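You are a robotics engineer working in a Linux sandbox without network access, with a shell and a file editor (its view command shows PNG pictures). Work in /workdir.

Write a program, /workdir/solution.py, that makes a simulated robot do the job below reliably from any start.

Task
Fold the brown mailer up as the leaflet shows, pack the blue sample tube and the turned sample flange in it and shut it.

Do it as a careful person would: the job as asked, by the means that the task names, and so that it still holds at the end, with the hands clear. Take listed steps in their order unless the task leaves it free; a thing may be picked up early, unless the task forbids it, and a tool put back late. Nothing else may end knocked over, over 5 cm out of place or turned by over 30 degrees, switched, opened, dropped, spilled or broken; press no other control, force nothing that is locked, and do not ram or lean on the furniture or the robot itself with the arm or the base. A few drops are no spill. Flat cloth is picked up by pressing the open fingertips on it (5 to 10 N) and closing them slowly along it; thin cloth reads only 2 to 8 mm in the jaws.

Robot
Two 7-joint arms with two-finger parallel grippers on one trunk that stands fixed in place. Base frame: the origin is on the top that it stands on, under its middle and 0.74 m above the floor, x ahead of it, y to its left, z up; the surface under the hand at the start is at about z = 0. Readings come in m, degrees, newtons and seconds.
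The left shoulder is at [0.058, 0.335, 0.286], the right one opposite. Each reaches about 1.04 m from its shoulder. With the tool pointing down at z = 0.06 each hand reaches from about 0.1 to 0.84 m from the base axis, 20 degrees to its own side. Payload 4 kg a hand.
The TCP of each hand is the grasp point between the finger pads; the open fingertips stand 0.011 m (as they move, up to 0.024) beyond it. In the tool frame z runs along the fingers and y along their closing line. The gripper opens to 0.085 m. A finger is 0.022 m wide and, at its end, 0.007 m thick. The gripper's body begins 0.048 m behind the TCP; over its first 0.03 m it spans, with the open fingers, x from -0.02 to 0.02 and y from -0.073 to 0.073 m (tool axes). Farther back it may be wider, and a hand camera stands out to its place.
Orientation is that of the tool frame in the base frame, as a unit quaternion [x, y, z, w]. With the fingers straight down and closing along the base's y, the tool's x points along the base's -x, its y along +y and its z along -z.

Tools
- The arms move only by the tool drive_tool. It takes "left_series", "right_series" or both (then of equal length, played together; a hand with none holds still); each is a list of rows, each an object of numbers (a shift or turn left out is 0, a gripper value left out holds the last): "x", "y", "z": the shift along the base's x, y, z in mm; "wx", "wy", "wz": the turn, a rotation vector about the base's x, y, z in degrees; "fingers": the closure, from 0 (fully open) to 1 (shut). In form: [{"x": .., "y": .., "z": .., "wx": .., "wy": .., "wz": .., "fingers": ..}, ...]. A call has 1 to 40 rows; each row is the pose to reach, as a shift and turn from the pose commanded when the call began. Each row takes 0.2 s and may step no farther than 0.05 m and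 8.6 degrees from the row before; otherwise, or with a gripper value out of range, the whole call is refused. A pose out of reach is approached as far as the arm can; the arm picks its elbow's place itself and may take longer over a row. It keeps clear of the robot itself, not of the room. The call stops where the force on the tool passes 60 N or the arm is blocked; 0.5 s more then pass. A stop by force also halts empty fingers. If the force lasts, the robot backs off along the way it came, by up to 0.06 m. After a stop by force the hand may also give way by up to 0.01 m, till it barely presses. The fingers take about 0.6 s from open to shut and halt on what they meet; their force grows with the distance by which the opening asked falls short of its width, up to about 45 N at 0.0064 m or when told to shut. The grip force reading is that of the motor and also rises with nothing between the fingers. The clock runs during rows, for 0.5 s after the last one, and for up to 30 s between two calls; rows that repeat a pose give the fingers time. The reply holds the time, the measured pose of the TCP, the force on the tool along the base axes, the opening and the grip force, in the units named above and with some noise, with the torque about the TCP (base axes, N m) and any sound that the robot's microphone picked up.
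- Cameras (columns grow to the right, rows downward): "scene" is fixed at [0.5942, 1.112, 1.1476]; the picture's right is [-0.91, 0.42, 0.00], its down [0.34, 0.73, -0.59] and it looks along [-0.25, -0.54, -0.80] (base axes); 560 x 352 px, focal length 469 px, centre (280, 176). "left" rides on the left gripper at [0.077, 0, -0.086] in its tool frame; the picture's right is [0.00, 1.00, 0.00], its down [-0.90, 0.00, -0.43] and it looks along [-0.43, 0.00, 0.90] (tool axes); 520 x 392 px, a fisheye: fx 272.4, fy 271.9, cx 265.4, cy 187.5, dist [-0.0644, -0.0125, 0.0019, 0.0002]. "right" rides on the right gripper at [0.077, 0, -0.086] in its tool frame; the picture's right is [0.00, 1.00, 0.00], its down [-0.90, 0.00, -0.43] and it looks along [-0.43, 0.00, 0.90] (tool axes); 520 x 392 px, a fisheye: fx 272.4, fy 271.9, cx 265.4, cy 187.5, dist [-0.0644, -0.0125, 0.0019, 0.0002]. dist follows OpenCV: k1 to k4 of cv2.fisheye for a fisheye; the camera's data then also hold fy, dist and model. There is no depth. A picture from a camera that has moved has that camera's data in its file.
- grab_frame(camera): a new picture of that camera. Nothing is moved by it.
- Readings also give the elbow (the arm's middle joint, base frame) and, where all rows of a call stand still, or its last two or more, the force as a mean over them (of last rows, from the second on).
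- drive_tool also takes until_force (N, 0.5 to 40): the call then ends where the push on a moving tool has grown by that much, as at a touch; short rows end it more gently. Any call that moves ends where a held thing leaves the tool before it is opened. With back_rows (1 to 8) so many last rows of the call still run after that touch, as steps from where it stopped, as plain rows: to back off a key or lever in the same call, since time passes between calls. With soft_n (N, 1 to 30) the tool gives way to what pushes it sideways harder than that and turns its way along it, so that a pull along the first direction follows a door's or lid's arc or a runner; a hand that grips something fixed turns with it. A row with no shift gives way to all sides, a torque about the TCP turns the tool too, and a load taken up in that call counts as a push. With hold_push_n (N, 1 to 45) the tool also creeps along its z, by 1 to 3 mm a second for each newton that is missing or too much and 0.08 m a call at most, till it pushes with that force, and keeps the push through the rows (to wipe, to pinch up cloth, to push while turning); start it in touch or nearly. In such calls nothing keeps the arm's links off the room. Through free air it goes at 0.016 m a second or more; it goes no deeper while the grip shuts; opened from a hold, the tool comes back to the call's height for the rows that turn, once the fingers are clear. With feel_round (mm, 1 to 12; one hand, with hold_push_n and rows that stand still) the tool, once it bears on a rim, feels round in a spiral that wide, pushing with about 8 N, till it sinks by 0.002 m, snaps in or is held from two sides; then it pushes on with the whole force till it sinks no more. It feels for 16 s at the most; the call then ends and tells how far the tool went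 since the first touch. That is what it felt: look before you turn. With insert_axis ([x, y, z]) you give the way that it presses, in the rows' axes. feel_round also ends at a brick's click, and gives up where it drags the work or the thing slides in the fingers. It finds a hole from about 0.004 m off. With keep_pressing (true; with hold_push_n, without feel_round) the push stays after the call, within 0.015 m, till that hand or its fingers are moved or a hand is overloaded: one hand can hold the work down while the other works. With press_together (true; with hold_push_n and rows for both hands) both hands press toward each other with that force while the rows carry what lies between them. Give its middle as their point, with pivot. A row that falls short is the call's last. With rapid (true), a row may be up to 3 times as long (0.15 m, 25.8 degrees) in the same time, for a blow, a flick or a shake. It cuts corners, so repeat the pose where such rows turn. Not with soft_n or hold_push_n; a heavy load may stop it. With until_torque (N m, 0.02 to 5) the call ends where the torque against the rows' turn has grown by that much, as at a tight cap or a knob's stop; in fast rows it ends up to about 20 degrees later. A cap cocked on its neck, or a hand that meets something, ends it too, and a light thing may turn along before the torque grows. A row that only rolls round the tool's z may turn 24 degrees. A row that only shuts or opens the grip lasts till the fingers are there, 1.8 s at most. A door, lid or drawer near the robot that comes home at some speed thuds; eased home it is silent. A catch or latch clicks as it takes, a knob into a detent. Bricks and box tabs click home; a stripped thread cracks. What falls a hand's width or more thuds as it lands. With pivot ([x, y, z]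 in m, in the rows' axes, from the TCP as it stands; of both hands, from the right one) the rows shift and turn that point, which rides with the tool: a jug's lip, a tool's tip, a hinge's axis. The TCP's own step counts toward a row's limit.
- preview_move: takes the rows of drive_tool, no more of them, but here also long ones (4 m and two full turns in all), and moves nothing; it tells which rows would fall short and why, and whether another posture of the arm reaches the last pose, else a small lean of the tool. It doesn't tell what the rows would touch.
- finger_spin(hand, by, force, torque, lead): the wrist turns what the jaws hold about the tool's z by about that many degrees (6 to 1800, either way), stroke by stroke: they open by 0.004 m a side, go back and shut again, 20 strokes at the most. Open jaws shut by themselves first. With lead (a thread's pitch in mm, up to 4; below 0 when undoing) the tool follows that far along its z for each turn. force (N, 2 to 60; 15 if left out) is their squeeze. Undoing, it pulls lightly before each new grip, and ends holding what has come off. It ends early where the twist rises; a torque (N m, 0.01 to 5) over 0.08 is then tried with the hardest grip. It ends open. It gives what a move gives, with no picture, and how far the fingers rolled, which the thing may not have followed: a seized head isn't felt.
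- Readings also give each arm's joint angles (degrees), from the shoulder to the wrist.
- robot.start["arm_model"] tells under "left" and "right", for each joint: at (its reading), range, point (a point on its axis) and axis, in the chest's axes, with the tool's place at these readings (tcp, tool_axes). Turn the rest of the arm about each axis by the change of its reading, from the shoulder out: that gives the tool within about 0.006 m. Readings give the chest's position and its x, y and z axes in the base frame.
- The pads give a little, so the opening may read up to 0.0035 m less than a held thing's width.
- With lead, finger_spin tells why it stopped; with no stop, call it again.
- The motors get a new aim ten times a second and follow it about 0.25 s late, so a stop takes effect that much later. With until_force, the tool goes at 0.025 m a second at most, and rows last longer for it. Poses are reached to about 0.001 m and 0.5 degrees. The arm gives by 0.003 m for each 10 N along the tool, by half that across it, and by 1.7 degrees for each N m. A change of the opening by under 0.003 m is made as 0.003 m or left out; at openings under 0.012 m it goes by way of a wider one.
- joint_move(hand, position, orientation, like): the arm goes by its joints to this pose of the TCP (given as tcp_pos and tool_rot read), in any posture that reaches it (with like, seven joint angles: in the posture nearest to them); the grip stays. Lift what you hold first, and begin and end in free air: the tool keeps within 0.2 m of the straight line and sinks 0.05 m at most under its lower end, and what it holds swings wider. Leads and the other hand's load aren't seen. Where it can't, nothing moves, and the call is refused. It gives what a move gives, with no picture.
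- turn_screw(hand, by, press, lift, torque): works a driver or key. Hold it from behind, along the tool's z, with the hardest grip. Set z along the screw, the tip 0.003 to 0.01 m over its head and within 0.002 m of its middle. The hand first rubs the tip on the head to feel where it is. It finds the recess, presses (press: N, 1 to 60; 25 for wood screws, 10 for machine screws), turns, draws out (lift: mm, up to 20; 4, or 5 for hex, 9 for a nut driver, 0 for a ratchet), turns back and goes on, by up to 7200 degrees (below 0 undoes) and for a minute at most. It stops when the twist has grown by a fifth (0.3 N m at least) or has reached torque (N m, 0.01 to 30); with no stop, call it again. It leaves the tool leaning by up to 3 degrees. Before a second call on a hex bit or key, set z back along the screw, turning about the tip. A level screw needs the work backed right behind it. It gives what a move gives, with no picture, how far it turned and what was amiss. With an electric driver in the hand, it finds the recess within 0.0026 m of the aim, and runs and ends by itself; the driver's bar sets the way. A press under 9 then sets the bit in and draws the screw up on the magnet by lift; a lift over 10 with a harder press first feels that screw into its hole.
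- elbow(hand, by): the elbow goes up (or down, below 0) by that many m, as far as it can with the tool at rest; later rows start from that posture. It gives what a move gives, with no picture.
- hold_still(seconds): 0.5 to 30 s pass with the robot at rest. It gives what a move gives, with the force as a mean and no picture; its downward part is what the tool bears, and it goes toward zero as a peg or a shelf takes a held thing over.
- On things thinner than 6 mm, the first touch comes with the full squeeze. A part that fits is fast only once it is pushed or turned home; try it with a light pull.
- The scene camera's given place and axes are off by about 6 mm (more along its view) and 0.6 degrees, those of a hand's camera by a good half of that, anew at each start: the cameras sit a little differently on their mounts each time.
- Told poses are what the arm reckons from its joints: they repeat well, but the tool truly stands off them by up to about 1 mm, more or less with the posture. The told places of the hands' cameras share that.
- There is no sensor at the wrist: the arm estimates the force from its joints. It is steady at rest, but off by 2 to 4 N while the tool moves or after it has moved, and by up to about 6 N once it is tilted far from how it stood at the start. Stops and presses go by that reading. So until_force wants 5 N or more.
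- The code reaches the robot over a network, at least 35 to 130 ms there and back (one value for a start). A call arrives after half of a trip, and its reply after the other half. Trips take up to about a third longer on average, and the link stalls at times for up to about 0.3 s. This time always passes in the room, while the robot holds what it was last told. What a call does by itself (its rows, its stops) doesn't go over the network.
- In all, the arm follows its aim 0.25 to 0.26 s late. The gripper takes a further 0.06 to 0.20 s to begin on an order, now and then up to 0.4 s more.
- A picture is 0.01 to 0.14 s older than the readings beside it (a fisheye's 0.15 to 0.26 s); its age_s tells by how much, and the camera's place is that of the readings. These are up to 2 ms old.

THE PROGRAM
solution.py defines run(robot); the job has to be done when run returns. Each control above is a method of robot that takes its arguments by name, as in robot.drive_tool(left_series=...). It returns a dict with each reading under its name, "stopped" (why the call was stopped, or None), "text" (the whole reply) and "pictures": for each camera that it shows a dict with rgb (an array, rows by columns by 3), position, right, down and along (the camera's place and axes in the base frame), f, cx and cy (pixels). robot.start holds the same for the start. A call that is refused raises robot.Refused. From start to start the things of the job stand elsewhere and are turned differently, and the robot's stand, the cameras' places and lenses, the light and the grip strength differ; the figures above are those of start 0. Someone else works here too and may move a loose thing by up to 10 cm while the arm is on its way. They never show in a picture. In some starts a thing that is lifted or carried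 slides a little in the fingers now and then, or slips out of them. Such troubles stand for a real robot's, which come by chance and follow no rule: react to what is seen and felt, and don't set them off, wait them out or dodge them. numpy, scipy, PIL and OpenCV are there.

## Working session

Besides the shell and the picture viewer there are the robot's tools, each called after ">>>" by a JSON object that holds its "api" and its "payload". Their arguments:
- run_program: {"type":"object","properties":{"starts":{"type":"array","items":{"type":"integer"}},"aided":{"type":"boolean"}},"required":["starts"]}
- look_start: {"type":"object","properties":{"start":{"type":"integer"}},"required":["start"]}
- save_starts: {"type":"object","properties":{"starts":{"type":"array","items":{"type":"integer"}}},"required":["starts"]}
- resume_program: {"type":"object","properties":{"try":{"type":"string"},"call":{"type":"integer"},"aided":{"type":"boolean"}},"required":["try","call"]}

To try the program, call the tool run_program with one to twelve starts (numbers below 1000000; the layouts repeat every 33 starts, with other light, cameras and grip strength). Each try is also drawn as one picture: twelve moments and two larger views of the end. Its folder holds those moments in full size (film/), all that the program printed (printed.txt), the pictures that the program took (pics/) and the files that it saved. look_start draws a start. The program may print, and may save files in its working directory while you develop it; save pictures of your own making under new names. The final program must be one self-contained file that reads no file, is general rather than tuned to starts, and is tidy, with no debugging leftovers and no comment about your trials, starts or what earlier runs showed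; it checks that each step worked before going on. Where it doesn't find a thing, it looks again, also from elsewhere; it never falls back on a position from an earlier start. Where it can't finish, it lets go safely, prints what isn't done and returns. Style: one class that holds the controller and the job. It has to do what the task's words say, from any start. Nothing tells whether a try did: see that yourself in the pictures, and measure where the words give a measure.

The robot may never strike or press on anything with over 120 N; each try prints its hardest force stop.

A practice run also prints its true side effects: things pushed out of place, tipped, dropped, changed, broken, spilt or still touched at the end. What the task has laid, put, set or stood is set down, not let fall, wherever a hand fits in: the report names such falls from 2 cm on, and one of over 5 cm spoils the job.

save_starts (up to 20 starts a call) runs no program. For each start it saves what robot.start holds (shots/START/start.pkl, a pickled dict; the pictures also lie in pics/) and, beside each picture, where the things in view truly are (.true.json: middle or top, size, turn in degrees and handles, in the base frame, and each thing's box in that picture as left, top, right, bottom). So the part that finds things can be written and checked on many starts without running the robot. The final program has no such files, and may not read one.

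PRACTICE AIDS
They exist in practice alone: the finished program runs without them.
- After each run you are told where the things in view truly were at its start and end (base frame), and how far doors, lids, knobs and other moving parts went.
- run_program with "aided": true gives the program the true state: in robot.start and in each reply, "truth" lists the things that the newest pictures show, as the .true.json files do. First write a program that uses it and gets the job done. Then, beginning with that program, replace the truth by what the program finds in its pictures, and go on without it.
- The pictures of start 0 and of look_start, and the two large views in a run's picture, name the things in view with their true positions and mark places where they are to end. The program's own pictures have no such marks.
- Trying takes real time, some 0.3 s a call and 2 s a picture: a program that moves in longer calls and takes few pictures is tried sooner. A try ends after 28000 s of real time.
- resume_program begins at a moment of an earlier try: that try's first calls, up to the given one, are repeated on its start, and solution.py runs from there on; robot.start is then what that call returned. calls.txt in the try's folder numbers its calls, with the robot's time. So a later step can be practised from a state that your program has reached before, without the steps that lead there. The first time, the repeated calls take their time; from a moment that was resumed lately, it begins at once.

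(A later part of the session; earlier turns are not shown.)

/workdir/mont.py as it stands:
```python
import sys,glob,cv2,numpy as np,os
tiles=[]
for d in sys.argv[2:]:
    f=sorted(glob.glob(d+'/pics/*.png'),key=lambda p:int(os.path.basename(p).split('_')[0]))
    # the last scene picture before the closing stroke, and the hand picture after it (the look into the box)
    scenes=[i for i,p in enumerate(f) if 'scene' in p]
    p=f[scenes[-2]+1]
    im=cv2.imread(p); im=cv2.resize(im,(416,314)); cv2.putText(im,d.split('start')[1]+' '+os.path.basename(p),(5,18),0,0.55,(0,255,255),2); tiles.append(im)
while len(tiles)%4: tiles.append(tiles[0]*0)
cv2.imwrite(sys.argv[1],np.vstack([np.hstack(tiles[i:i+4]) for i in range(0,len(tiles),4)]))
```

>>> {"api": "run_program", "payload": {"starts": [200,202,205,208,210,211,221,226]}}

```text
start 200: the program ran to its end; ended at 1451 s after 804 calls; force stops 0; side effects: none; picture: runs/078_start200/film.png
truly, at the start (base frame, m): brown mailer middle [0.199, 0.087, 0.002], turned 173.0 degrees; blue sample tube middle [0.227, 0.312, 0.01], turned 176.0 degrees; brown mailer inside top [0.198, 0.083, 0.003], turned 173.0 degrees; turned sample flange middle [0.067, -0.211, 0.009], turned -106.0 degrees; leaflet middle [0.585, 0.045, 0.133], turned -90.0 degrees; brown mailer left wall top middle [0.368, 0.068, 0.002], turned to 0.0 degrees (shut 90.0, open 0.0); brown mailer left inner wall middle [0.402, 0.064, 0.002], turned to 0.0 degrees (shut 90.0, open 0.0); brown mailer left outer wall middle [0.333, 0.072, 0.002], turned to -0.0 degrees (shut 90.0, open 0.0); brown mailer left back ear middle [0.314, -0.016, 0.002], turned to 0.0 degrees (shut 90.0, open 0.0); tape measure middle [0.54,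 0.61, 0.033], turned -120.0 degrees; brown mailer left front ear middle [0.334, 0.161, 0.002], turned to -0.0 degrees (shut 90.0, open 0.0); brown mailer left lid wing middle [0.293, -0.105, 0.002], turned to 0.0 degrees (shut 90.0, open 0.0); brown mailer back wall middle [0.188, -0.003, 0.002], turned to -0.0 degrees (shut 90.0, open 0.0); brown mailer front wall middle [0.209, 0.177, 0.002], turned to 0.0 degrees (shut 90.0, open 0.0); brown mailer lid middle [0.178, -0.091, 0.002], turned to -0.0 degrees (shut 90.0, open 0.0); brown mailer tuck flap middle [0.168, -0.176, 0.002], turned to -0.0 degrees (shut 90.0, open 0.0)
truly, at the end (base frame, m): brown mailer left wall top middle [0.31, -0.004, 0.065], turned to 84.2 degrees (shut 90.0, open 0.0); brown mailer right wall top middle [0.275, -0.202, 0.065], turned to 89.1 degrees (shut 90.0, open 0.0); brown mailer left lid wing middle [0.309, -0.012, 0.039], turned to 89.1 degrees (shut 90.0, open 0.0); brown mailer left inner wall middle [0.309, -0.008, 0.034], turned to 95.1 degrees (shut 90.0, open 0.0); brown mailer lid middle [0.293, -0.103, 0.062], turned to 91.1 degrees (shut 90.0, open 0.0); brown mailer left outer wall middle [0.311, -0.001, 0.033], turned to 89.6 degrees (shut 90.0, open 0.0); brown mailer right lid wing middle [0.277, -0.194, 0.039], turned to 89.1 degrees (shut 90.0, open 0.0); brown mailer back wall middle [0.35, -0.113, 0.033], turned to 91.2 degrees (shut 90.0, open 0.0); brown mailer right inner wall middle [0.276, -0.198, 0.034], turned to 90.2 degrees (shut 90.0, open 0.0); brown mailer right outer wall middle [0.275, -0.205, 0.033], turned to 89.6 degrees (shut 90.0, open 0.0); brown mailer front wall middle [0.234, -0.093, 0.033], turned to 89.2 degrees (shut 90.0, open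 0.0); leaflet middle [0.585, 0.045, 0.133], turned -90.0 degrees
truly, parts that move: brown mailer left wall top turns from 90 (shut) to 0 (open) degrees: 0 at the start, -0.1 to 97.5 on the way, 84.2 at the end; brown mailer left inner wall turns from 90 (shut) to 0 (open) degrees: 0 at the start, 0 to 105.5 on the way, 95.1 at the end; brown mailer left outer wall turns from 90 (shut) to 0 (open) degrees: -0 at the start, -0 to 90.8 on the way, 89.6 at the end; brown mailer left back ear turns from 90 (shut) to 0 (open) degrees: 0 at the start, -29.7 to 143.7 on the way, 89.5 at the end; brown mailer left front ear turns from 90 (shut) to 0 (open) degrees: -0 at the start, -34.9 to 144 on the way, 89.5 at the end; brown mailer left lid wing turns from 90 (shut) to 0 (open) degrees: 0 at the start, 0 to 143.9 on the way, 89.1 at the end; brown mailer back wall turns from 90 (shut) to 0 (open) degrees: -0 at the start, -0 to 147.5 on the way, 91.2 at the end; brown mailer front wall turns from 90 (shut) to 0 (open) degrees: 0 at the start, 0 to 148.7 on the way, 89.2 at the end
The mailer is folded, packed and shut.

start 202: the program ran to its end; ended at 1429 s after 814 calls; force stops 1, the hardest at 60 N; side effects: none; picture: runs/078_start202/film.png
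truly, at the start (base frame, m): brown mailer middle [0.251, 0.201, 0.002], turned 120.0 degrees; blue sample tube middle [0.212, 0.524, 0.01], turned 81.0 degrees; brown mailer inside top [0.247, 0.199, 0.003], turned 120.0 degrees; turned sample flange middle [0.041, -0.167, 0.009], turned 124.0 degrees; brown mailer left inner wall middle [0.352, 0.024, 0.002], turned to 0.0 degrees (shut 90.0, open 0.0); brown mailer left wall top middle [0.335, 0.054, 0.002], turned to 0.0 degrees (shut 90.0, open 0.0); brown mailer left outer wall middle [0.318, 0.084, 0.002], turned to -0.0 degrees (shut 90.0, open 0.0); tape measure middle [0.54, 0.71, 0.033], turned -120.0 degrees; brown mailer left front ear middle [0.391, 0.136, 0.002], turned to -0.0 degrees (shut 90.0, open 0.0); brown mailer left back ear middle [0.236, 0.047, 0.002], turned to 0.0 degrees (shut 90.0, open 0.0); leaflet middle [0.519, 0.226, 0.133], turned -81.0 degrees; brown mailer front wall middle [0.329, 0.246, 0.002], turned to 0.0 degrees (shut 90.0, open 0.0); brown mailer left lid wing middle [0.152, 0.011, 0.002], turned to 0.0 degrees (shut 90.0, open 0.0); brown mailer back wall middle [0.172, 0.156, 0.002], turned to -0.0 degrees (shut 90.0, open 0.0); brown mailer lid middle [0.095, 0.112, 0.002], turned to -0.0 degrees (shut 90.0, open 0.0); brown mailer right front ear middle [0.266, 0.355, 0.002], turned to -0.0 degrees (shut 90.0, open 0.0)
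truly, at the end (base frame, m): brown mailer right wall top middle [0.319, 0.027, 0.064], turned to 93.4 degrees (shut 90.0, open 0.0); brown mailer left wall top middle [0.232, 0.208, 0.065], turned to 89.9 degrees (shut 90.0, open 0.0); brown mailer right lid wing middle [0.316, 0.035, 0.039], turned to 89.0 degrees (shut 90.0, open 0.0); brown mailer right outer wall middle [0.32, 0.024, 0.033], turned to 89.6 degrees (shut 90.0, open 0.0); brown mailer right inner wall middle [0.317, 0.031, 0.033], turned to 85.9 degrees (shut 90.0, open 0.0); brown mailer lid middle [0.276, 0.118, 0.062], turned to 91.1 degrees (shut 90.0, open 0.0); brown mailer left lid wing middle [0.236, 0.201, 0.039], turned to 89.0 degrees (shut 90.0, open 0.0); brown mailer left inner wall middle [0.234, 0.205, 0.034], turned to 89.5 degrees (shut 90.0, open 0.0); brown mailer left outer wall middle [0.231, 0.211, 0.033], turned to 89.6 degrees (shut 90.0, open 0.0); brown mailer front wall middle [0.222, 0.092, 0.033], turned to 89.2 degrees (shut 90.0, open 0.0); brown mailer tuck flap middle [0.225, 0.093, 0.032], turned to 88.5 degrees (shut 90.0, open 0.0); brown mailer back wall middle [0.328, 0.143, 0.033], turned to 91.2 degrees (shut 90.0, open 0.0); leaflet middle [0.519, 0.226, 0.133], turned -81.0 degrees
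truly, parts that move: brown mailer left inner wall turns from 90 (shut) to 0 (open) degrees: 0 at the start, 0 to 109.9 on the way, 89.5 at the end; brown mailer left wall top turns from 90 (shut) to 0 (open) degrees: 0 at the start, -0.1 to 98.1 on the way, 89.9 at the end; brown mailer left outer wall turns from 90 (shut) to 0 (open) degrees: -0 at the start, -0 to 90.7 on the way, 89.6 at the end; brown mailer left front ear turns from 90 (shut) to 0 (open) degrees: -0 at the start, -40.4 to 147.3 on the way, 89.5 at the end; brown mailer left back ear turns from 90 (shut) to 0 (open) degrees: 0 at the start, -28 to 143 on the way, 89.5 at the end; brown mailer front wall turns from 90 (shut) to 0 (open) degrees: 0 at the start, 0 to 150 on the way, 89.2 at the end; brown mailer left lid wing turns from 90 (shut) to 0 (open) degrees: 0 at the start, 0 to 147.2 on the way, 89 at the end; brown mailer back wall turns from 90 (shut) to 0 (open) degrees: -0 at the start, -0 to 147.1 on the way, 91.2 at the end
Trouble: the left hand was stopped in a fold.
The back wall is not folded yet.
Trouble: the tube is not in the fingers.
The mailer is folded, packed and shut.

start 205: the program ran to its end; ended at 1563 s after 898 calls; force stops 2, the hardest at 60 N; side effects: none; picture: runs/078_start205/film.png
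truly, at the start (base frame, m): brown mailer middle [0.196, 0.094, 0.002], turned -152.0 degrees; blue sample tube middle [0.188, 0.309, 0.01], turned 96.0 degrees; brown mailer inside top [0.198, 0.09, 0.003], turned -152.0 degrees; turned sample flange middle [0.089, -0.144, 0.009], turned 136.0 degrees; leaflet middle [0.557, 0.105, 0.133], turned -100.0 degrees; brown mailer left lid wing middle [0.382, -0.012, 0.002], turned to 0.0 degrees (shut 90.0, open 0.0); brown mailer left back ear middle [0.35, 0.073, 0.002], turned to 0.0 degrees (shut 90.0, open 0.0); brown mailer lid middle [0.28, -0.065, 0.002], turned to -0.0 degrees (shut 90.0, open 0.0); brown mailer back wall middle [0.238, 0.013, 0.002], turned to -0.0 degrees (shut 90.0, open 0.0); brown mailer left outer wall middle [0.316, 0.156, 0.002], turned to -0.0 degrees (shut 90.0, open 0.0); brown mailer left wall top middle [0.347, 0.172, 0.002], turned to 0.0 degrees (shut 90.0, open 0.0); brown mailer left inner wall middle [0.377, 0.188, 0.002], turned to 0.0 degrees (shut 90.0, open 0.0); brown mailer tuck flap middle [0.319, -0.141, 0.002], turned to -0.0 degrees (shut 90.0, open 0.0); tape measure middle [0.54, 0.71, 0.033], turned -120.0 degrees; brown mailer left front ear middle [0.267, 0.231, 0.002], turned to -0.0 degrees (shut 90.0, open 0.0); brown mailer right lid wing middle [0.178, -0.119, 0.002], turned to 0.0 degrees (shut 90.0, open 0.0)
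truly, at the end (base frame, m): brown mailer left wall top middle [0.252, 0.206, 0.065], turned to 86.9 degrees (shut 90.0, open 0.0); brown mailer lid middle [0.303, 0.119, 0.062], turned to 91.1 degrees (shut 90.0, open 0.0); brown mailer left lid wing middle [0.257, 0.199, 0.039], turned to 89.1 degrees (shut 90.0, open 0.0); brown mailer left inner wall middle [0.254, 0.202, 0.034], turned to 92.4 degrees (shut 90.0, open 0.0); brown mailer left outer wall middle [0.251, 0.208, 0.033], turned to 89.6 degrees (shut 90.0, open 0.0); brown mailer front wall middle [0.251, 0.089, 0.033], turned to 89.2 degrees (shut 90.0, open 0.0); brown mailer right wall top middle [0.353, 0.032, 0.064], turned to 91.1 degrees (shut 90.0, open 0.0); brown mailer back wall middle [0.353, 0.148, 0.033], turned to 91.1 degrees (shut 90.0, open 0.0); brown mailer tuck flap middle [0.254, 0.091, 0.032], turned to 88.5 degrees (shut 90.0, open 0.0); brown mailer right inner wall middle [0.351, 0.036, 0.033], turned to 88.2 degrees (shut 90.0, open 0.0); brown mailer right outer wall middle [0.355, 0.029, 0.033], turned to 89.6 degrees (shut 90.0, open 0.0); leaflet middle [0.557, 0.105, 0.133], turned -100.0 degrees
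truly, parts that move: brown mailer left lid wing turns from 90 (shut) to 0 (open) degrees: 0 at the start, -0.4 to 142 on the way, 89.1 at the end; brown mailer left back ear turns from 90 (shut) to 0 (open) degrees: 0 at the start, -29 to 144.3 on the way, 89.5 at the end; brown mailer lid turns from 90 (shut) to 0 (open) degrees: -0 at the start, -63.5 to 91.1 on the way, 91.1 at the end; brown mailer back wall turns from 90 (shut) to 0 (open) degrees: -0 at the start, -0.1 to 147.3 on the way, 91.1 at the end; brown mailer left outer wall turns from 90 (shut) to 0 (open) degrees: -0 at the start, -0.1 to 90.8 on the way, 89.6 at the end; brown mailer left wall top turns from 90 (shut) to 0 (open) degrees: 0 at the start, 0 to 97.8 on the way, 86.9 at the end; brown mailer left inner wall turns from 90 (shut) to 0 (open) degrees: 0 at the start, -0.1 to 109.1 on the way, 92.4 at the end; brown mailer tuck flap turns from 90 (shut) to 0 (open) degrees: -0 at the start, -32.6 to 119.9 on the way, 88.5 at the end
Trouble: the flange is not in the fingers.
Trouble: the blank is stuck.
Trouble: the right hand was stopped in a fold.
The mailer is folded, packed and shut.

start 208: the program ran to its end; ended at 627 s after 357 calls; force stops 1, the hardest at 71 N; side effects: none; picture: runs/078_start208/film.png
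truly, at the start (base frame, m): brown mailer middle [0.31, 0.385, 0.002], turned -156.0 degrees; blue sample tube middle [0.544, 0.576, 0.01], turned -81.0 degrees; brown mailer inside top [0.311, 0.382, 0.003], turned -156.0 degrees; turned sample flange middle [0.223, 0.1, 0.009], turned 7.0 degrees; brown mailer tuck flap middle [0.417, 0.143, 0.002], turned to -0.0 degrees (shut 90.0, open 0.0); brown mailer right lid wing middle [0.277, 0.174, 0.002], turned to 0.0 degrees (shut 90.0, open 0.0); brown mailer lid middle [0.382, 0.221, 0.002], turned to -0.0 degrees (shut 90.0, open 0.0); brown mailer left front ear middle [0.389, 0.518, 0.002], turned to -0.0 degrees (shut 90.0, open 0.0); leaflet middle [0.638, 0.164, 0.133], turned -120.0 degrees; brown mailer left inner wall middle [0.496, 0.468, 0.002], turned to 0.0 degrees (shut 90.0, open 0.0); brown mailer left wall top middle [0.465, 0.454, 0.002], turned to 0.0 degrees (shut 90.0, open 0.0); brown mailer left outer wall middle [0.433, 0.44, 0.002], turned to -0.0 degrees (shut 90.0, open 0.0); brown mailer right back ear middle [0.23, 0.253, 0.002], turned to 0.0 degrees (shut 90.0, open 0.0); brown mailer left lid wing middle [0.488, 0.268, 0.002], turned to 0.0 degrees (shut 90.0, open 0.0); brown mailer back wall middle [0.346, 0.303, 0.002], turned to -0.0 degrees (shut 90.0, open 0.0); brown mailer front wall middle [0.273, 0.468, 0.002], turned to 0.0 degrees (shut 90.0, open 0.0)
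truly, at the end (base frame, m): brown mailer middle [0.326, 0.32, 0.047], turned 132.0 degrees; blue sample tube middle [0.705, 0.612, 0.01], turned 150.0 degrees; brown mailer inside top [0.323, 0.317, 0.045], turned 132.0 degrees; turned sample flange middle [0.218, -0.092, 0.009], turned 51.0 degrees; brown mailer right front ear middle [0.26, 0.429, 0.119], turned to -16.0 degrees (shut 90.0, open 0.0); brown mailer right inner wall middle [0.189, 0.471, 0.047], turned to 0.6 degrees (shut 90.0, open 0.0); brown mailer front wall middle [0.339, 0.332, 0.115], turned to 82.4 degrees (shut 90.0, open 0.0); brown mailer right wall top middle [0.212, 0.446, 0.047], turned to 0.6 degrees (shut 90.0, open 0.0); brown mailer right outer wall middle [0.236, 0.42, 0.047], turned to -0.0 degrees (shut 90.0, open 0.0); brown mailer left front ear middle [0.428, 0.245, 0.12], turned to -21.7 degrees (shut 90.0, open 0.0); brown mailer left lid wing middle [0.284, 0.127, 0.002], turned to 0.4 degrees (shut 90.0, open 0.0); brown mailer left inner wall middle [0.46, 0.166, 0.049], turned to -0.6 degrees (shut 90.0, open 0.0); brown mailer left wall top middle [0.439, 0.193, 0.047], turned to 3.8 degrees (shut 90.0, open 0.0); brown mailer left outer wall middle [0.416, 0.219, 0.047], turned to 0.8 degrees (shut 90.0, open 0.0); brown mailer right back ear middle [0.191, 0.368, 0.002], turned to 1.2 degrees (shut 90.0, open 0.0); brown mailer left back ear middle [0.359, 0.18, 0.002], turned to 1.0 degrees (shut 90.0, open 0.0)
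truly, parts that move: brown mailer tuck flap turns from 90 (shut) to 0 (open) degrees: -0 at the start, -33.7 to 64.9 on the way, 2.9 at the end; brown mailer right lid wing turns from 90 (shut) to 0 (open) degrees: 0 at the start, 0 to 0.5 on the way, 0.4 at the end; brown mailer lid turns from 90 (shut) to 0 (open) degrees: -0 at the start, -0.2 to 14.7 on the way, 0.2 at the end; brown mailer left front ear turns from 90 (shut) to 0 (open) degrees: -0 at the start, -45.7 to 0.2 on the way, -21.7 at the end; brown mailer left inner wall turns from 90 (shut) to 0 (open) degrees: 0 at the start, -0.6 to 0 on the way, -0.6 at the end; brown mailer left wall top turns from 90 (shut) to 0 (open) degrees: 0 at the start, 0 to 3.8 on the way, 3.8 at the end; brown mailer left outer wall turns from 90 (shut) to 0 (open) degrees: -0 at the start, -0 to 2.6 on the way, 0.8 at the end; brown mailer right back ear turns from 90 (shut) to 0 (open) degrees: 0 at the start, -1.1 to 1.2 on the way, 1.2 at the end
The front wall is not folded yet.
Trouble: the right hand was stopped in a fold.
The back wall is not folded yet.
Trouble: the mailer is not where it was.
Trouble: the card is not between the fingers of the left hand.
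Trouble: the mailer cannot be made out.
Giving up: the mailer cannot be made out. Not done: back wall, front ear+, front ear-, back ear+, back ear-, side wall-, inner wall-, side wall+, inner wall+, wing+, wing-, tuck flap, tube, flange, lid.

start 210: the program ran to its end; ended at 1502 s after 869 calls; force stops 1, the hardest at 60 N; side effects: none; picture: runs/078_start210/film.png
truly, at the start (base frame, m): brown mailer middle [0.289, 0.352, 0.002], turned -103.0 degrees; blue sample tube middle [0.587, 0.62, 0.01], turned -20.0 degrees; brown mailer inside top [0.293, 0.351, 0.003], turned -103.0 degrees; turned sample flange middle [0.036, 0.189, 0.009], turned -125.0 degrees; leaflet middle [0.603, 0.093, 0.133], turned -130.0 degrees; brown mailer right back ear middle [0.348, 0.209, 0.002], turned to 0.0 degrees (shut 90.0, open 0.0); brown mailer right lid wing middle [0.439, 0.2, 0.002], turned to 0.0 degrees (shut 90.0, open 0.0); brown mailer right inner wall middle [0.244, 0.153, 0.002], turned to 0.0 degrees (shut 90.0, open 0.0); brown mailer right wall top middle [0.251, 0.186, 0.002], turned to 0.0 degrees (shut 90.0, open 0.0); brown mailer right outer wall middle [0.259, 0.22, 0.002], turned to -0.0 degrees (shut 90.0, open 0.0); brown mailer left inner wall middle [0.334, 0.551, 0.002], turned to 0.0 degrees (shut 90.0, open 0.0); brown mailer left wall top middle [0.326, 0.518, 0.002], turned to 0.0 degrees (shut 90.0, open 0.0); brown mailer left outer wall middle [0.319, 0.484, 0.002], turned to -0.0 degrees (shut 90.0, open 0.0); brown mailer left back ear middle [0.404, 0.455, 0.002], turned to 0.0 degrees (shut 90.0, open 0.0); brown mailer lid middle [0.464, 0.312, 0.002], turned to -0.0 degrees (shut 90.0, open 0.0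); brown mailer back wall middle [0.377, 0.332, 0.002], turned to -0.0 degrees (shut 90.0, open 0.0)
truly, at the end (base frame, m): brown mailer left wall top middle [0.324, 0.253, 0.065], turned to 86.4 degrees (shut 90.0, open 0.0); brown mailer left lid wing middle [0.329, 0.258, 0.039], turned to 89.1 degrees (shut 90.0, open 0.0); brown mailer left inner wall middle [0.327, 0.255, 0.034], turned to 92.9 degrees (shut 90.0, open 0.0); brown mailer left outer wall middle [0.321, 0.25, 0.033], turned to 89.6 degrees (shut 90.0, open 0.0); brown mailer lid middle [0.401, 0.317, 0.062], turned to 91.1 degrees (shut 90.0, open 0.0); brown mailer front wall middle [0.439, 0.271, 0.033], turned to 89.2 degrees (shut 90.0, open 0.0); brown mailer tuck flap middle [0.437, 0.273, 0.032], turned to 88.5 degrees (shut 90.0, open 0.0); brown mailer back wall middle [0.363, 0.361, 0.033], turned to 91.1 degrees (shut 90.0, open 0.0); brown mailer right wall top middle [0.478, 0.381, 0.065], turned to 90.0 degrees (shut 90.0, open 0.0); brown mailer right lid wing middle [0.471, 0.376, 0.039], turned to 89.0 degrees (shut 90.0, open 0.0); brown mailer right inner wall middle [0.475, 0.378, 0.034], turned to 89.3 degrees (shut 90.0, open 0.0); brown mailer right outer wall middle [0.48, 0.383, 0.033], turned to 89.6 degrees (shut 90.0, open 0.0); leaflet middle [0.603, 0.093, 0.133], turned -130.0 degrees
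truly, parts that move: brown mailer right back ear turns from 90 (shut) to 0 (open) degrees: 0 at the start, -29.6 to 145.1 on the way, 89.5 at the end; brown mailer right lid wing turns from 90 (shut) to 0 (open) degrees: 0 at the start, 0 to 145.6 on the way, 89 at the end; brown mailer right inner wall turns from 90 (shut) to 0 (open) degrees: 0 at the start, -0.1 to 108.9 on the way, 89.3 at the end; brown mailer right wall top turns from 90 (shut) to 0 (open) degrees: 0 at the start, -0.2 to 99.1 on the way, 90 at the end; brown mailer right outer wall turns from 90 (shut) to 0 (open) degrees: -0 at the start, -0 to 90.5 on the way, 89.6 at the end; brown mailer left inner wall turns from 90 (shut) to 0 (open) degrees: 0 at the start, 0 to 108.8 on the way, 92.9 at the end; brown mailer left wall top turns from 90 (shut) to 0 (open) degrees: 0 at the start, -0.1 to 97.9 on the way, 86.4 at the end; brown mailer left outer wall turns from 90 (shut) to 0 (open) degrees: -0 at the start, -0 to 90.5 on the way, 89.6 at the end
Trouble: the right hand was stopped in a fold.
The back wall is not folded yet.
The mailer is folded, packed and shut.

start 211: the program ran to its end; ended at 1643 s after 916 calls; force stops 0; side effects: none; picture: runs/078_start211/film.png
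truly, at the start (base frame, m): brown mailer middle [0.119, 0.164, 0.002], turned 21.0 degrees; blue sample tube middle [0.281, 0.425, 0.01], turned 76.0 degrees; brown mailer inside top [0.118, 0.168, 0.003], turned 21.0 degrees; turned sample flange middle [0.003, -0.095, 0.009], turned 21.0 degrees; brown mailer right front ear middle [0.269, 0.125, 0.002], turned to -0.0 degrees (shut 90.0, open 0.0); leaflet middle [0.528, 0.255, 0.133], turned -91.0 degrees; brown mailer right wall top middle [0.278, 0.224, 0.002], turned to 0.0 degrees (shut 90.0, open 0.0); brown mailer right inner wall middle [0.31, 0.236, 0.002], turned to 0.0 degrees (shut 90.0, open 0.0); brown mailer front wall middle [0.151, 0.079, 0.002], turned to 0.0 degrees (shut 90.0, open 0.0); brown mailer right outer wall middle [0.246, 0.212, 0.002], turned to -0.0 degrees (shut 90.0, open 0.0); tape measure middle [0.49, 0.76, 0.033], turned -120.0 degrees; brown mailer right back ear middle [0.206, 0.292, 0.002], turned to 0.0 degrees (shut 90.0, open 0.0); brown mailer left front ear middle [0.033, 0.036, 0.002], turned to -0.0 degrees (shut 90.0, open 0.0); brown mailer right lid wing middle [0.164, 0.373, 0.002], turned to 0.0 degrees (shut 90.0, open 0.0); brown mailer back wall middle [0.087, 0.249, 0.002], turned to -0.0 degrees (shut 90.0, open 0.0)
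truly, at the end (base frame, m): brown mailer left wall top middle [0.32, -0.045, 0.065], turned to 90.0 degrees (shut 90.0, open 0.0); brown mailer right wall top middle [0.251, -0.233, 0.064], turned to 91.6 degrees (shut 90.0, open 0.0); brown mailer left lid wing middle [0.318, -0.053, 0.039], turned to 89.1 degrees (shut 90.0, open 0.0); brown mailer left outer wall middle [0.322, -0.042, 0.033], turned to 89.6 degrees (shut 90.0, open 0.0); brown mailer left inner wall middle [0.319, -0.049, 0.034], turned to 89.4 degrees (shut 90.0, open 0.0); brown mailer right lid wing middle [0.254, -0.226, 0.039], turned to 89.0 degrees (shut 90.0, open 0.0); brown mailer lid middle [0.286, -0.139, 0.062], turned to 91.1 degrees (shut 90.0, open 0.0); brown mailer right outer wall middle [0.249, -0.236, 0.033], turned to 89.6 degrees (shut 90.0, open 0.0); brown mailer right inner wall middle [0.252, -0.229, 0.033], turned to 87.7 degrees (shut 90.0, open 0.0); brown mailer front wall middle [0.23, -0.118, 0.033], turned to 89.2 degrees (shut 90.0, open 0.0); brown mailer tuck flap middle [0.233, -0.119, 0.032], turned to 88.5 degrees (shut 90.0, open 0.0); brown mailer back wall middle [0.34, -0.159, 0.033], turned to 91.1 degrees (shut 90.0, open 0.0); leaflet middle [0.528, 0.255, 0.133], turned -91.0 degrees
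truly, parts that move: brown mailer right front ear turns from 90 (shut) to 0 (open) degrees: -0 at the start, -28.3 to 145.5 on the way, 89.5 at the end; brown mailer right wall top turns from 90 (shut) to 0 (open) degrees: 0 at the start, 0 to 99.2 on the way, 91.6 at the end; brown mailer right inner wall turns from 90 (shut) to 0 (open) degrees: 0 at the start, 0 to 109.2 on the way, 87.7 at the end; brown mailer front wall turns from 90 (shut) to 0 (open) degrees: 0 at the start, 0 to 147.2 on the way, 89.2 at the end; brown mailer right outer wall turns from 90 (shut) to 0 (open) degrees: -0 at the start, -0.1 to 90.4 on the way, 89.6 at the end; brown mailer right back ear turns from 90 (shut) to 0 (open) degrees: 0 at the start, -30.7 to 139.4 on the way, 89.5 at the end; brown mailer left front ear turns from 90 (shut) to 0 (open) degrees: -0 at the start, -28.3 to 146.5 on the way, 89.5 at the end; brown mailer right lid wing turns from 90 (shut) to 0 (open) degrees: 0 at the start, 0 to 142 on the way, 89 at the end
The mailer is folded, packed and shut.

start 221: the program ran to its end; ended at 1880 s after 1040 calls; force stops 1, the hardest at 60 N; side effects: none; picture: runs/078_start221/film.png
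truly, at the start (base frame, m): brown mailer middle [0.105, 0.158, 0.002], turned 27.0 degrees; blue sample tube middle [0.176, 0.589, 0.01], turned -112.0 degrees; brown mailer inside top [0.103, 0.162, 0.003], turned 27.0 degrees; turned sample flange middle [0.102, -0.082, 0.009], turned 90.0 degrees; leaflet middle [0.485, 0.178, 0.133], turned -85.0 degrees; brown mailer right front ear middle [0.258, 0.137, 0.002], turned to -0.0 degrees (shut 90.0, open 0.0); brown mailer front wall middle [0.147, 0.078, 0.002], turned to 0.0 degrees (shut 90.0, open 0.0); brown mailer right wall top middle [0.256, 0.236, 0.002], turned to 0.0 degrees (shut 90.0, open 0.0); brown mailer right inner wall middle [0.286, 0.252, 0.002], turned to 0.0 degrees (shut 90.0, open 0.0); brown mailer right outer wall middle [0.225, 0.22, 0.002], turned to -0.0 degrees (shut 90.0, open 0.0)
truly, at the end (base frame, m): brown mailer left wall top middle [0.334, -0.033, 0.065], turned to 90.1 degrees (shut 90.0, open 0.0); brown mailer right wall top middle [0.264, -0.221, 0.065], turned to 85.2 degrees (shut 90.0, open 0.0); brown mailer left lid wing middle [0.332, -0.041, 0.039], turned to 89.0 degrees (shut 90.0, open 0.0); brown mailer left outer wall middle [0.335, -0.03, 0.033], turned to 89.6 degrees (shut 90.0, open 0.0); brown mailer left inner wall middle [0.333, -0.037, 0.034], turned to 89.3 degrees (shut 90.0, open 0.0); brown mailer lid middle [0.3, -0.127, 0.062], turned to 91.2 degrees (shut 90.0, open 0.0); brown mailer right lid wing middle [0.268, -0.214, 0.039], turned to 89.1 degrees (shut 90.0, open 0.0); brown mailer right inner wall middle [0.266, -0.218, 0.034], turned to 94.1 degrees (shut 90.0, open 0.0); brown mailer right outer wall middle [0.263, -0.224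, 0.033], turned to 89.6 degrees (shut 90.0, open 0.0); brown mailer front wall middle [0.243, -0.106, 0.033], turned to 89.2 degrees (shut 90.0, open 0.0); brown mailer tuck flap middle [0.246, -0.108, 0.032], turned to 88.4 degrees (shut 90.0, open 0.0); brown mailer back wall middle [0.354, -0.148, 0.033], turned to 91.1 degrees (shut 90.0, open 0.0); leaflet middle [0.485, 0.178, 0.133], turned -85.0 degrees
truly, parts that move: brown mailer right front ear turns from 90 (shut) to 0 (open) degrees: -0 at the start, -42.1 to 146.8 on the way, 89.5 at the end; brown mailer front wall turns from 90 (shut) to 0 (open) degrees: 0 at the start, 0 to 150.4 on the way, 89.2 at the end; brown mailer right wall top turns from 90 (shut) to 0 (open) degrees: 0 at the start, 0 to 98.9 on the way, 85.2 at the end; brown mailer right inner wall turns from 90 (shut) to 0 (open) degrees: 0 at the start, 0 to 109.8 on the way, 94.1 at the end; brown mailer right outer wall turns from 90 (shut) to 0 (open) degrees: -0 at the start, -0.1 to 90.6 on the way, 89.6 at the end; brown mailer left front ear turns from 90 (shut) to 0 (open) degrees: -0 at the start, -42.1 to 145.1 on the way, 89.5 at the end; brown mailer right back ear turns from 90 (shut) to 0 (open) degrees: 0 at the start, -41.7 to 142.6 on the way, 89.5 at the end; brown mailer right lid wing turns from 90 (shut) to 0 (open) degrees: 0 at the start, -0.5 to 145.5 on the way, 89.1 at the end
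Trouble: the right hand was stopped in a fold.
The back wall is not folded yet.
Trouble: the flange is not in the fingers.
The mailer is folded, packed and shut.

start 226: the program ran to its end; ended at 1623 s after 911 calls; force stops 1, the hardest at 60 N; side effects: none; picture: runs/078_start226/film.png
truly, at the start (base frame, m): brown mailer middle [0.208, 0.189, 0.002], turned -59.0 degrees; blue sample tube middle [0.325, 0.513, 0.01], turned 155.0 degrees; brown mailer inside top [0.212, 0.191, 0.003], turned -59.0 degrees; turned sample flange middle [0.0, 0.175, 0.009], turned 178.0 degrees; leaflet middle [0.585, 0.055, 0.133], turned -137.0 degrees; brown mailer right inner wall middle [0.313, 0.014, 0.002], turned to 0.0 degrees (shut 90.0, open 0.0); brown mailer right wall top middle [0.295, 0.043, 0.002], turned to 0.0 degrees (shut 90.0, open 0.0); brown mailer right outer wall middle [0.277, 0.073, 0.002], turned to -0.0 degrees (shut 90.0, open 0.0); brown mailer right back ear middle [0.349, 0.127, 0.002], turned to 0.0 degrees (shut 90.0, open 0.0); brown mailer left lid wing middle [0.304, 0.381, 0.002], turned to 0.0 degrees (shut 90.0, open 0.0); brown mailer tuck flap middle [0.436, 0.325, 0.002], turned to -0.0 degrees (shut 90.0, open 0.0); brown mailer right lid wing middle [0.422, 0.182, 0.002], turned to 0.0 degrees (shut 90.0, open 0.0); brown mailer right front ear middle [0.196, 0.035, 0.002], turned to -0.0 degrees (shut 90.0, open 0.0); brown mailer lid middle [0.362, 0.281, 0.002], turned to -0.0 degrees (shut 90.0, open 0.0); brown mailer left back ear middle [0.22, 0.343, 0.002], turned to 0.0 degrees (shut 90.0, open 0.0); brown mailer back wall middle [0.286, 0.236, 0.002], turned to -0.0 degrees (shut 90.0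, open 0.0)
truly, at the end (base frame, m): brown mailer left wall top middle [0.4, 0.207, 0.065], turned to 84.0 degrees (shut 90.0, open 0.0); brown mailer left lid wing middle [0.394, 0.211, 0.039], turned to 89.1 degrees (shut 90.0, open 0.0); brown mailer left inner wall middle [0.397, 0.209, 0.034], turned to 95.4 degrees (shut 90.0, open 0.0); brown mailer left outer wall middle [0.403, 0.204, 0.033], turned to 89.6 degrees (shut 90.0, open 0.0); brown mailer lid middle [0.326, 0.274, 0.063], turned to 90.8 degrees (shut 90.0, open 0.0); brown mailer back wall middle [0.287, 0.231, 0.033], turned to 91.2 degrees (shut 90.0, open 0.0); brown mailer front wall middle [0.366, 0.318, 0.033], turned to 89.2 degrees (shut 90.0, open 0.0); leaflet middle [0.585, 0.055, 0.133], turned -137.0 degrees; brown mailer right wall top middle [0.252, 0.341, 0.064], turned to 92.4 degrees (shut 90.0, open 0.0); brown mailer right inner wall middle [0.255, 0.339, 0.033], turned to 86.9 degrees (shut 90.0, open 0.0); brown mailer right outer wall middle [0.249, 0.344, 0.033], turned to 89.6 degrees (shut 90.0, open 0.0)
truly, parts that move: brown mailer right inner wall turns from 90 (shut) to 0 (open) degrees: 0 at the start, 0 to 109.4 on the way, 86.9 at the end; brown mailer right wall top turns from 90 (shut) to 0 (open) degrees: 0 at the start, 0 to 99.1 on the way, 92.4 at the end; brown mailer right outer wall turns from 90 (shut) to 0 (open) degrees: -0 at the start, -0.1 to 90.5 on the way, 89.6 at the end; brown mailer right back ear turns from 90 (shut) to 0 (open) degrees: 0 at the start, -40.3 to 144.1 on the way, 89.5 at the end; brown mailer left lid wing turns from 90 (shut) to 0 (open) degrees: 0 at the start, 0 to 142.1 on the way, 89.1 at the end; brown mailer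 tuck flap turns from 90 (shut) to 0 (open) degrees: -0 at the start, -33 to 121.9 on the way, 88.8 at the end; brown mailer right lid wing turns from 90 (shut) to 0 (open) degrees: 0 at the start, 0 to 146 on the way, 89 at the end; brown mailer right front ear turns from 90 (shut) to 0 (open) degrees: -0 at the start, -34.4 to 146.4 on the way, 89.5 at the end
Trouble: the left hand met something on its way.
Trouble: the right hand was stopped in a fold.
The front wall is not folded yet.
Trouble: the left hand met something on its way.
The mailer is folded, packed and shut.
```

```bash
cd /workdir; for d in runs/078_start*; do echo $d $(ls -l --time-style=+%T $d/pics | awk '{print $6}' | sort | sed -n '2p;$p' | tr '\n' ' ') $(stat -c %y $d/film.png | cut -c12-19); done; grep -A4 -E "^294 " runs/076_start129/log.txt | cut -c1-420; grep -A3 -E "^481 " runs/076_start126/log.txt | cut -c1-420; grep -A3 -E "^106 " runs/076_start137/log.txt | cut -c1-420; awk '$1>200' runs/078_start208/calls.txt | awk '{printf "%s:%s:%s ",$1,$2,substr($4,1,1)}'; python mont.py /tmp/inside.png runs/078_start20[025] runs/078_start21* runs/078_start22*
```

```text
runs/078_start200 00:00:00 00:00:00 00:00:00
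runs/078_start202 00:00:00 00:00:00 00:00:00
runs/078_start205 00:00:00 00:00:00 00:00:00
runs/078_start208 00:00:00 00:00:00 00:00:00
runs/078_start210 00:00:00 00:00:00 00:00:00
runs/078_start211 00:00:00 00:00:00 00:00:00
runs/078_start221 00:00:00 00:00:00 00:00:00
runs/078_start226 00:00:00 00:00:00 00:00:00
294 drive_tool t526.3 [('left_series', 11)] stop=stopped in row 8 (right hand): the force on the tool passed its limit at 60 N (the readings are from after the stop); the commanded pose is now the measured one
    l tip -2,105,246 z-6,-39,-92 F2,-1,1 op10.7 ff0 q-44,19,4,96,-14,85,3
    r tip 1,-12,7 z0,31,-95 F1,-1,3 op44.5 ff1 q64,67,-4,48,-4,48,-153
295 drive_tool t528.5 [('right_series', 8)] stop=None
    r tip 0,-49,120 z1,32,-95 F0,0,0 op44.5 ff0 q63,54,-4,55,-5,54,-153
481 drive_tool t814.4 [('right_series', 3)] stop=stopped in row 2 (left hand): the force on the tool passed its limit at 60 N (the readings are from after the stop); the commanded pose is now the measured one
    l tip 41,-5,5 z-25,0,-97 F-1,-1,2 op44.0 ff0 q-30,36,-4,128,-26,25,-39
    r tip -137,-2,93 z3,0,-100 F-1,0,0 op20.0 ff0 q75,53,31,63,-27,69,-45
482 drive_tool t816.3 [('right_series', 1)] stop=None
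106 drive_tool t212.4 [('left_series', 6)] stop=stopped in row 6 (right hand): the force on the tool passed its limit at 60 N (the readings are from after the stop); the commanded pose is now the measured one
    l tip -32,-133,0 z-1,-3,-100 F3,2,2 op0.0 ff22 q-29,35,1,126,0,18,-44
    r tip 1,32,8 z0,-48,-88 F1,1,3 op44.0 ff0 q74,55,4,80,-12,16,10
107 drive_tool t214.6 [('left_series', 8)] stop=None
201:376.2:d 202:376.4:g 203:380.4:d 204:380.5:g 205:380.7:g 206:386.4:d 207:388.2:j 208:388.4:g 209:389.5:d 210:390.7:d 211:391.6:d 212:394.8:d 213:396.9:j 214:398.7:j 215:400.4:j 216:400.6:g 217:402.7:d 218:403.9:d 219:405.8:d 220:407.2:d 221:408.7:d 222:410.1:d 223:411.9:d 224:413.6:d 225:415.2:d 226:417.0:d 227:419.1:d 228:426.8:h 229:428.4:d 230:430.4:d 231:433.4:d 232:436.2:d 233:437.9:d 234:438.7:d 235:438.8:g 236:441.3:d 237:442.1:d 238:442.3:g 239:447.2:d 240:447.4:g 241:447.6:g 242:452.5:d 243:452.7:g 244:457.3:d 245:457.5:g 246:461.6:d 247:461.7:g 248:461.9:g 249:470.3:d 250:470.4:g 251:472.4:d 252:472.5:g 253:472.7:g 254:483.3:d 255:483.4:g 256:486.2:d 257:486.3:g 258:486.4:g 259:495.9:d 260:496.0:g 261:498.1:d 262:498.3:g 263:503.0:d 264:503.1:g 265:503.2:g 266:510.2:d 267:511.8:d 268:513.6:j 269:515.5:j 270:516.4:d 271:516.5:g 272:518.9:d 273:519.8:d 274:519.9:g 275:522.7:d 276:522.8:g 277:523.0:g 278:525.3:d 279:525.4:g 280:527.4:d 281:527.6:g 282:527.7:g 283:532.6:d 284:532.7:g 285:532.9:g 286:537.2:d 287:537.4:g 288:537.5:g 289:543.4:d 290:545.2:d 291:546.9:j 292:548.5:j 293:549.4:d 294:549.5:g 295:552.9:d 296:553.7:d 297:555.9:d 298:558.2:d 299:559.0:d 300:559.2:g 301:561.9:d 302:562.0:g 303:562.2:g 304:564.4:d 305:564.5:g 306:565.8:d 307:566.0:g 308:566.2:g 309:573.1:d 310:574.1:d 311:574.3:g 312:574.4:g 313:577.1:d 314:577.3:g 315:578.9:d 316:579.1:g 317:579.2:g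 318:582.1:d 319:582.2:g 320:583.1:d 321:583.3:g 322:583.4:g 323:586.2:d 324:586.4:g 325:587.3:d 326:587.4:g 327:591.4:d 328:591.5:g 329:591.7:g 330:595.0:d 331:595.2:g 332:596.1:d 333:596.2:g 334:600.2:d 335:600.3:g 336:600.5:g 337:603.9:d 338:604.0:g 339:605.0:d 340:605.1:g 341:609.0:d 342:609.2:g 343:609.3:g 344:613.0:d 345:613.1:g 346:614.1:d 347:614.2:g 348:618.2:d 349:618.3:g 350:618.5:g 351:621.7:d 352:621.8:g 353:622.7:d 354:623.0:g 355:626.9:d 356:627.0:g 357:627.2:g 
```

View /workdir/runs/078_start208/film.png

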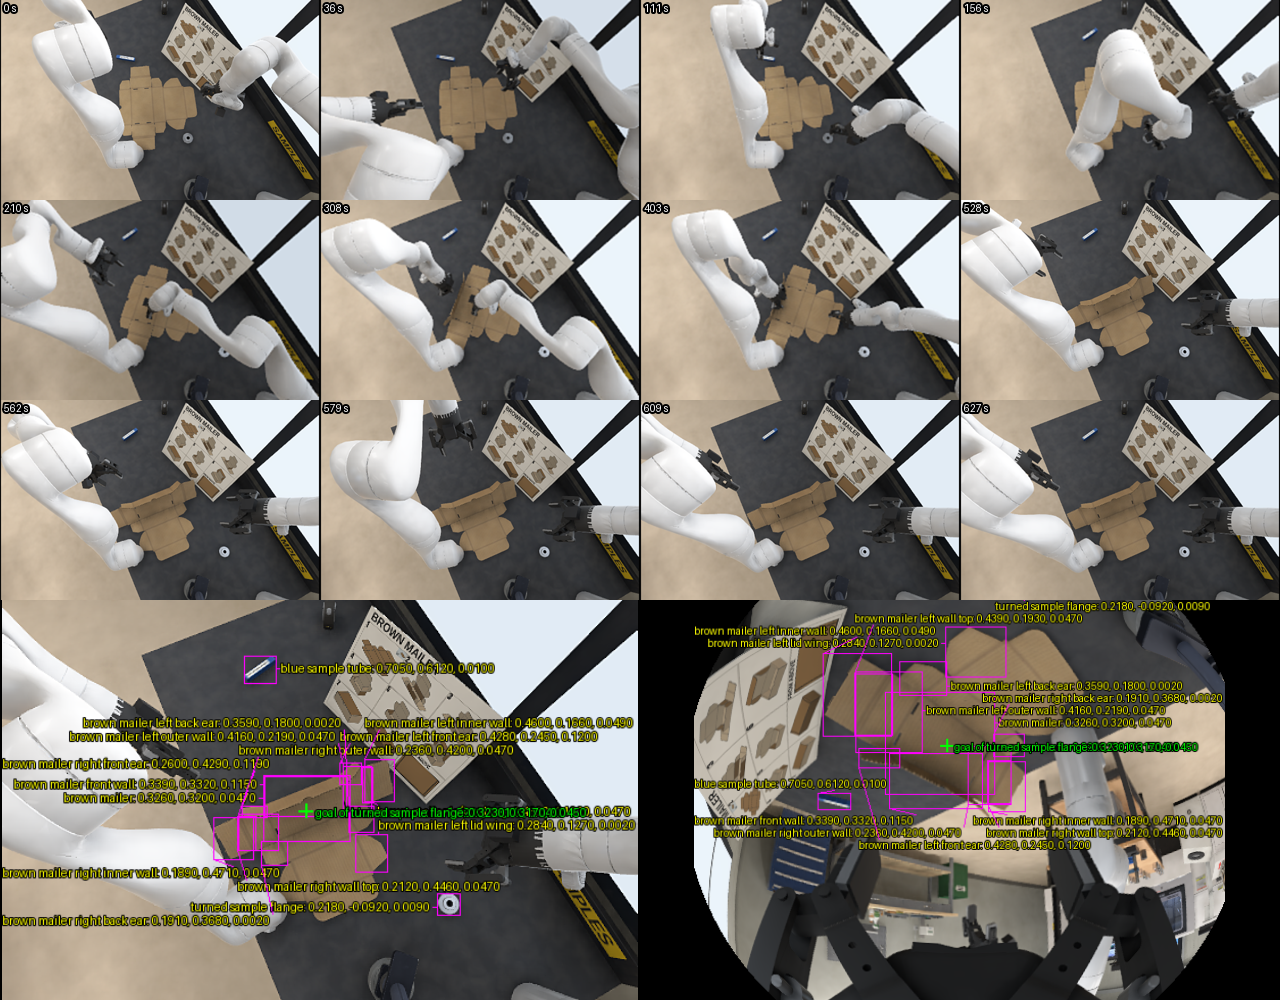

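View /tmp/inside.png

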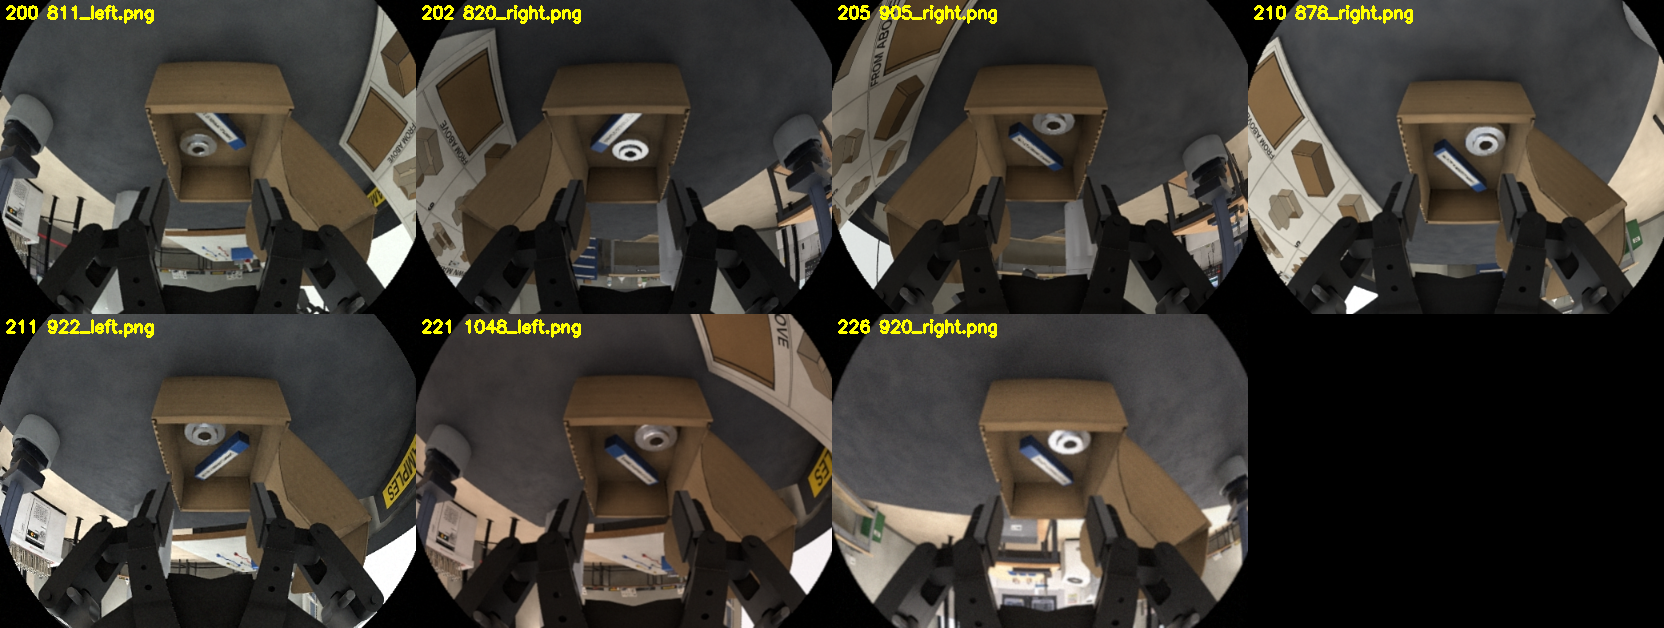

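```bash
cd /workdir; ls -ld --time-style=+%T runs/07[3-8]* | awk '{print $6,$7}' | tr '\n' ' '; for d in runs/07[3-5]*; do echo $d $(tail -1 $d/calls.txt); done; cat xw.py | head -30; cat xr.py | head -20
```

```text
15:02:59 runs/073_start37 15:10:32 runs/074_start37 16:03:02 runs/075_start107 17:11:08 runs/075_start113 16:03:04 runs/075_start114 16:07:45 runs/075_start115 15:43:00 runs/075_start118 16:03:40 runs/075_start119 16:05:44 runs/075_start120 16:58:32 runs/075_start121 18:38:12 runs/076_start123 18:36:39 runs/076_start125 18:38:33 runs/076_start126 17:58:43 runs/076_start128 18:46:37 runs/076_start129 18:33:58 runs/076_start131 18:37:43 runs/076_start132 18:36:58 runs/076_start137 19:39:33 runs/077_start161 19:45:11 runs/077_start166 19:40:15 runs/077_start168 19:38:49 runs/077_start171 19:41:34 runs/077_start174 19:52:51 runs/077_start176 19:39:09 runs/077_start183 19:40:21 runs/077_start190 20:44:40 runs/078_start200 20:43:37 runs/078_start202 20:46:36 runs/078_start205 20:16:00 runs/078_start208 20:45:54 runs/078_start210 20:47:15 runs/078_start211 20:54:00 runs/078_start221 20:46:52 runs/078_start226 runs/073_start37 845 1486.1 s grab_frame
runs/074_start37 902 1582.3 s grab_frame
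runs/075_start107 852 1467.6 s grab_frame
runs/075_start113 2242 4219.1 s drive_tool
runs/075_start114 839 1480.9 s grab_frame
runs/075_start115 934 1704.5 s grab_frame
runs/075_start118 474 893.7 s drive_tool
runs/075_start119 865 1462.0 s grab_frame
runs/075_start120 913 1592.6 s grab_frame
runs/075_start121 1932 3780.8 s grab_frame
def run(robot):
    j=Dev(robot); j.tag='survey'; j.trace=True; st=lambda:j.state() if 'brown mailer' in j.th else ''
    try: j.work(); j.log('DONE',st())
    except Failed as e: j.log('FAILED',e,st()); j.back_off()
    except Exception: j.log('CRASH',traceback.format_exc())
import os,resource,traceback
def resume(robot,i,trace=True):
    j=Dev(robot); j.setup(i); j.trace=trace; return j
def one(j,fold):
    (slack,),(choice,)=j.fold_slack(fold,j.pose[None]); print(fold.name,'slack %.3f'%slack)
    j.attempt(j.perform,fold,*choice); j.snap(); j.sync(); j.shape.update(j.angles()); print(j.state())
def go(robot,i,first,last,trace=True):
    j=resume(robot,i,trace); makers=j.fold_makers(); folds=[]; flat=dict.fromkeys(FOLDED,0.)
    for m in makers: folds.append(m(folds[-1].shapes[-1] if folds else flat))
    j.chart(folds)
    try:
        for n in range(first,min(last,14)): j.make_fold(n,makers[n])
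        if last>14:
            j.bring(14,j.lid_fold(j.shape))
            for name in ITEM_SIZES: j.pack(name)
            j.items={}; j.make_fold(14,j.lid_fold)
    except Failed as e: j.log('GAVE UP',e)
    j.snap(); j.log('END',j.state())
```

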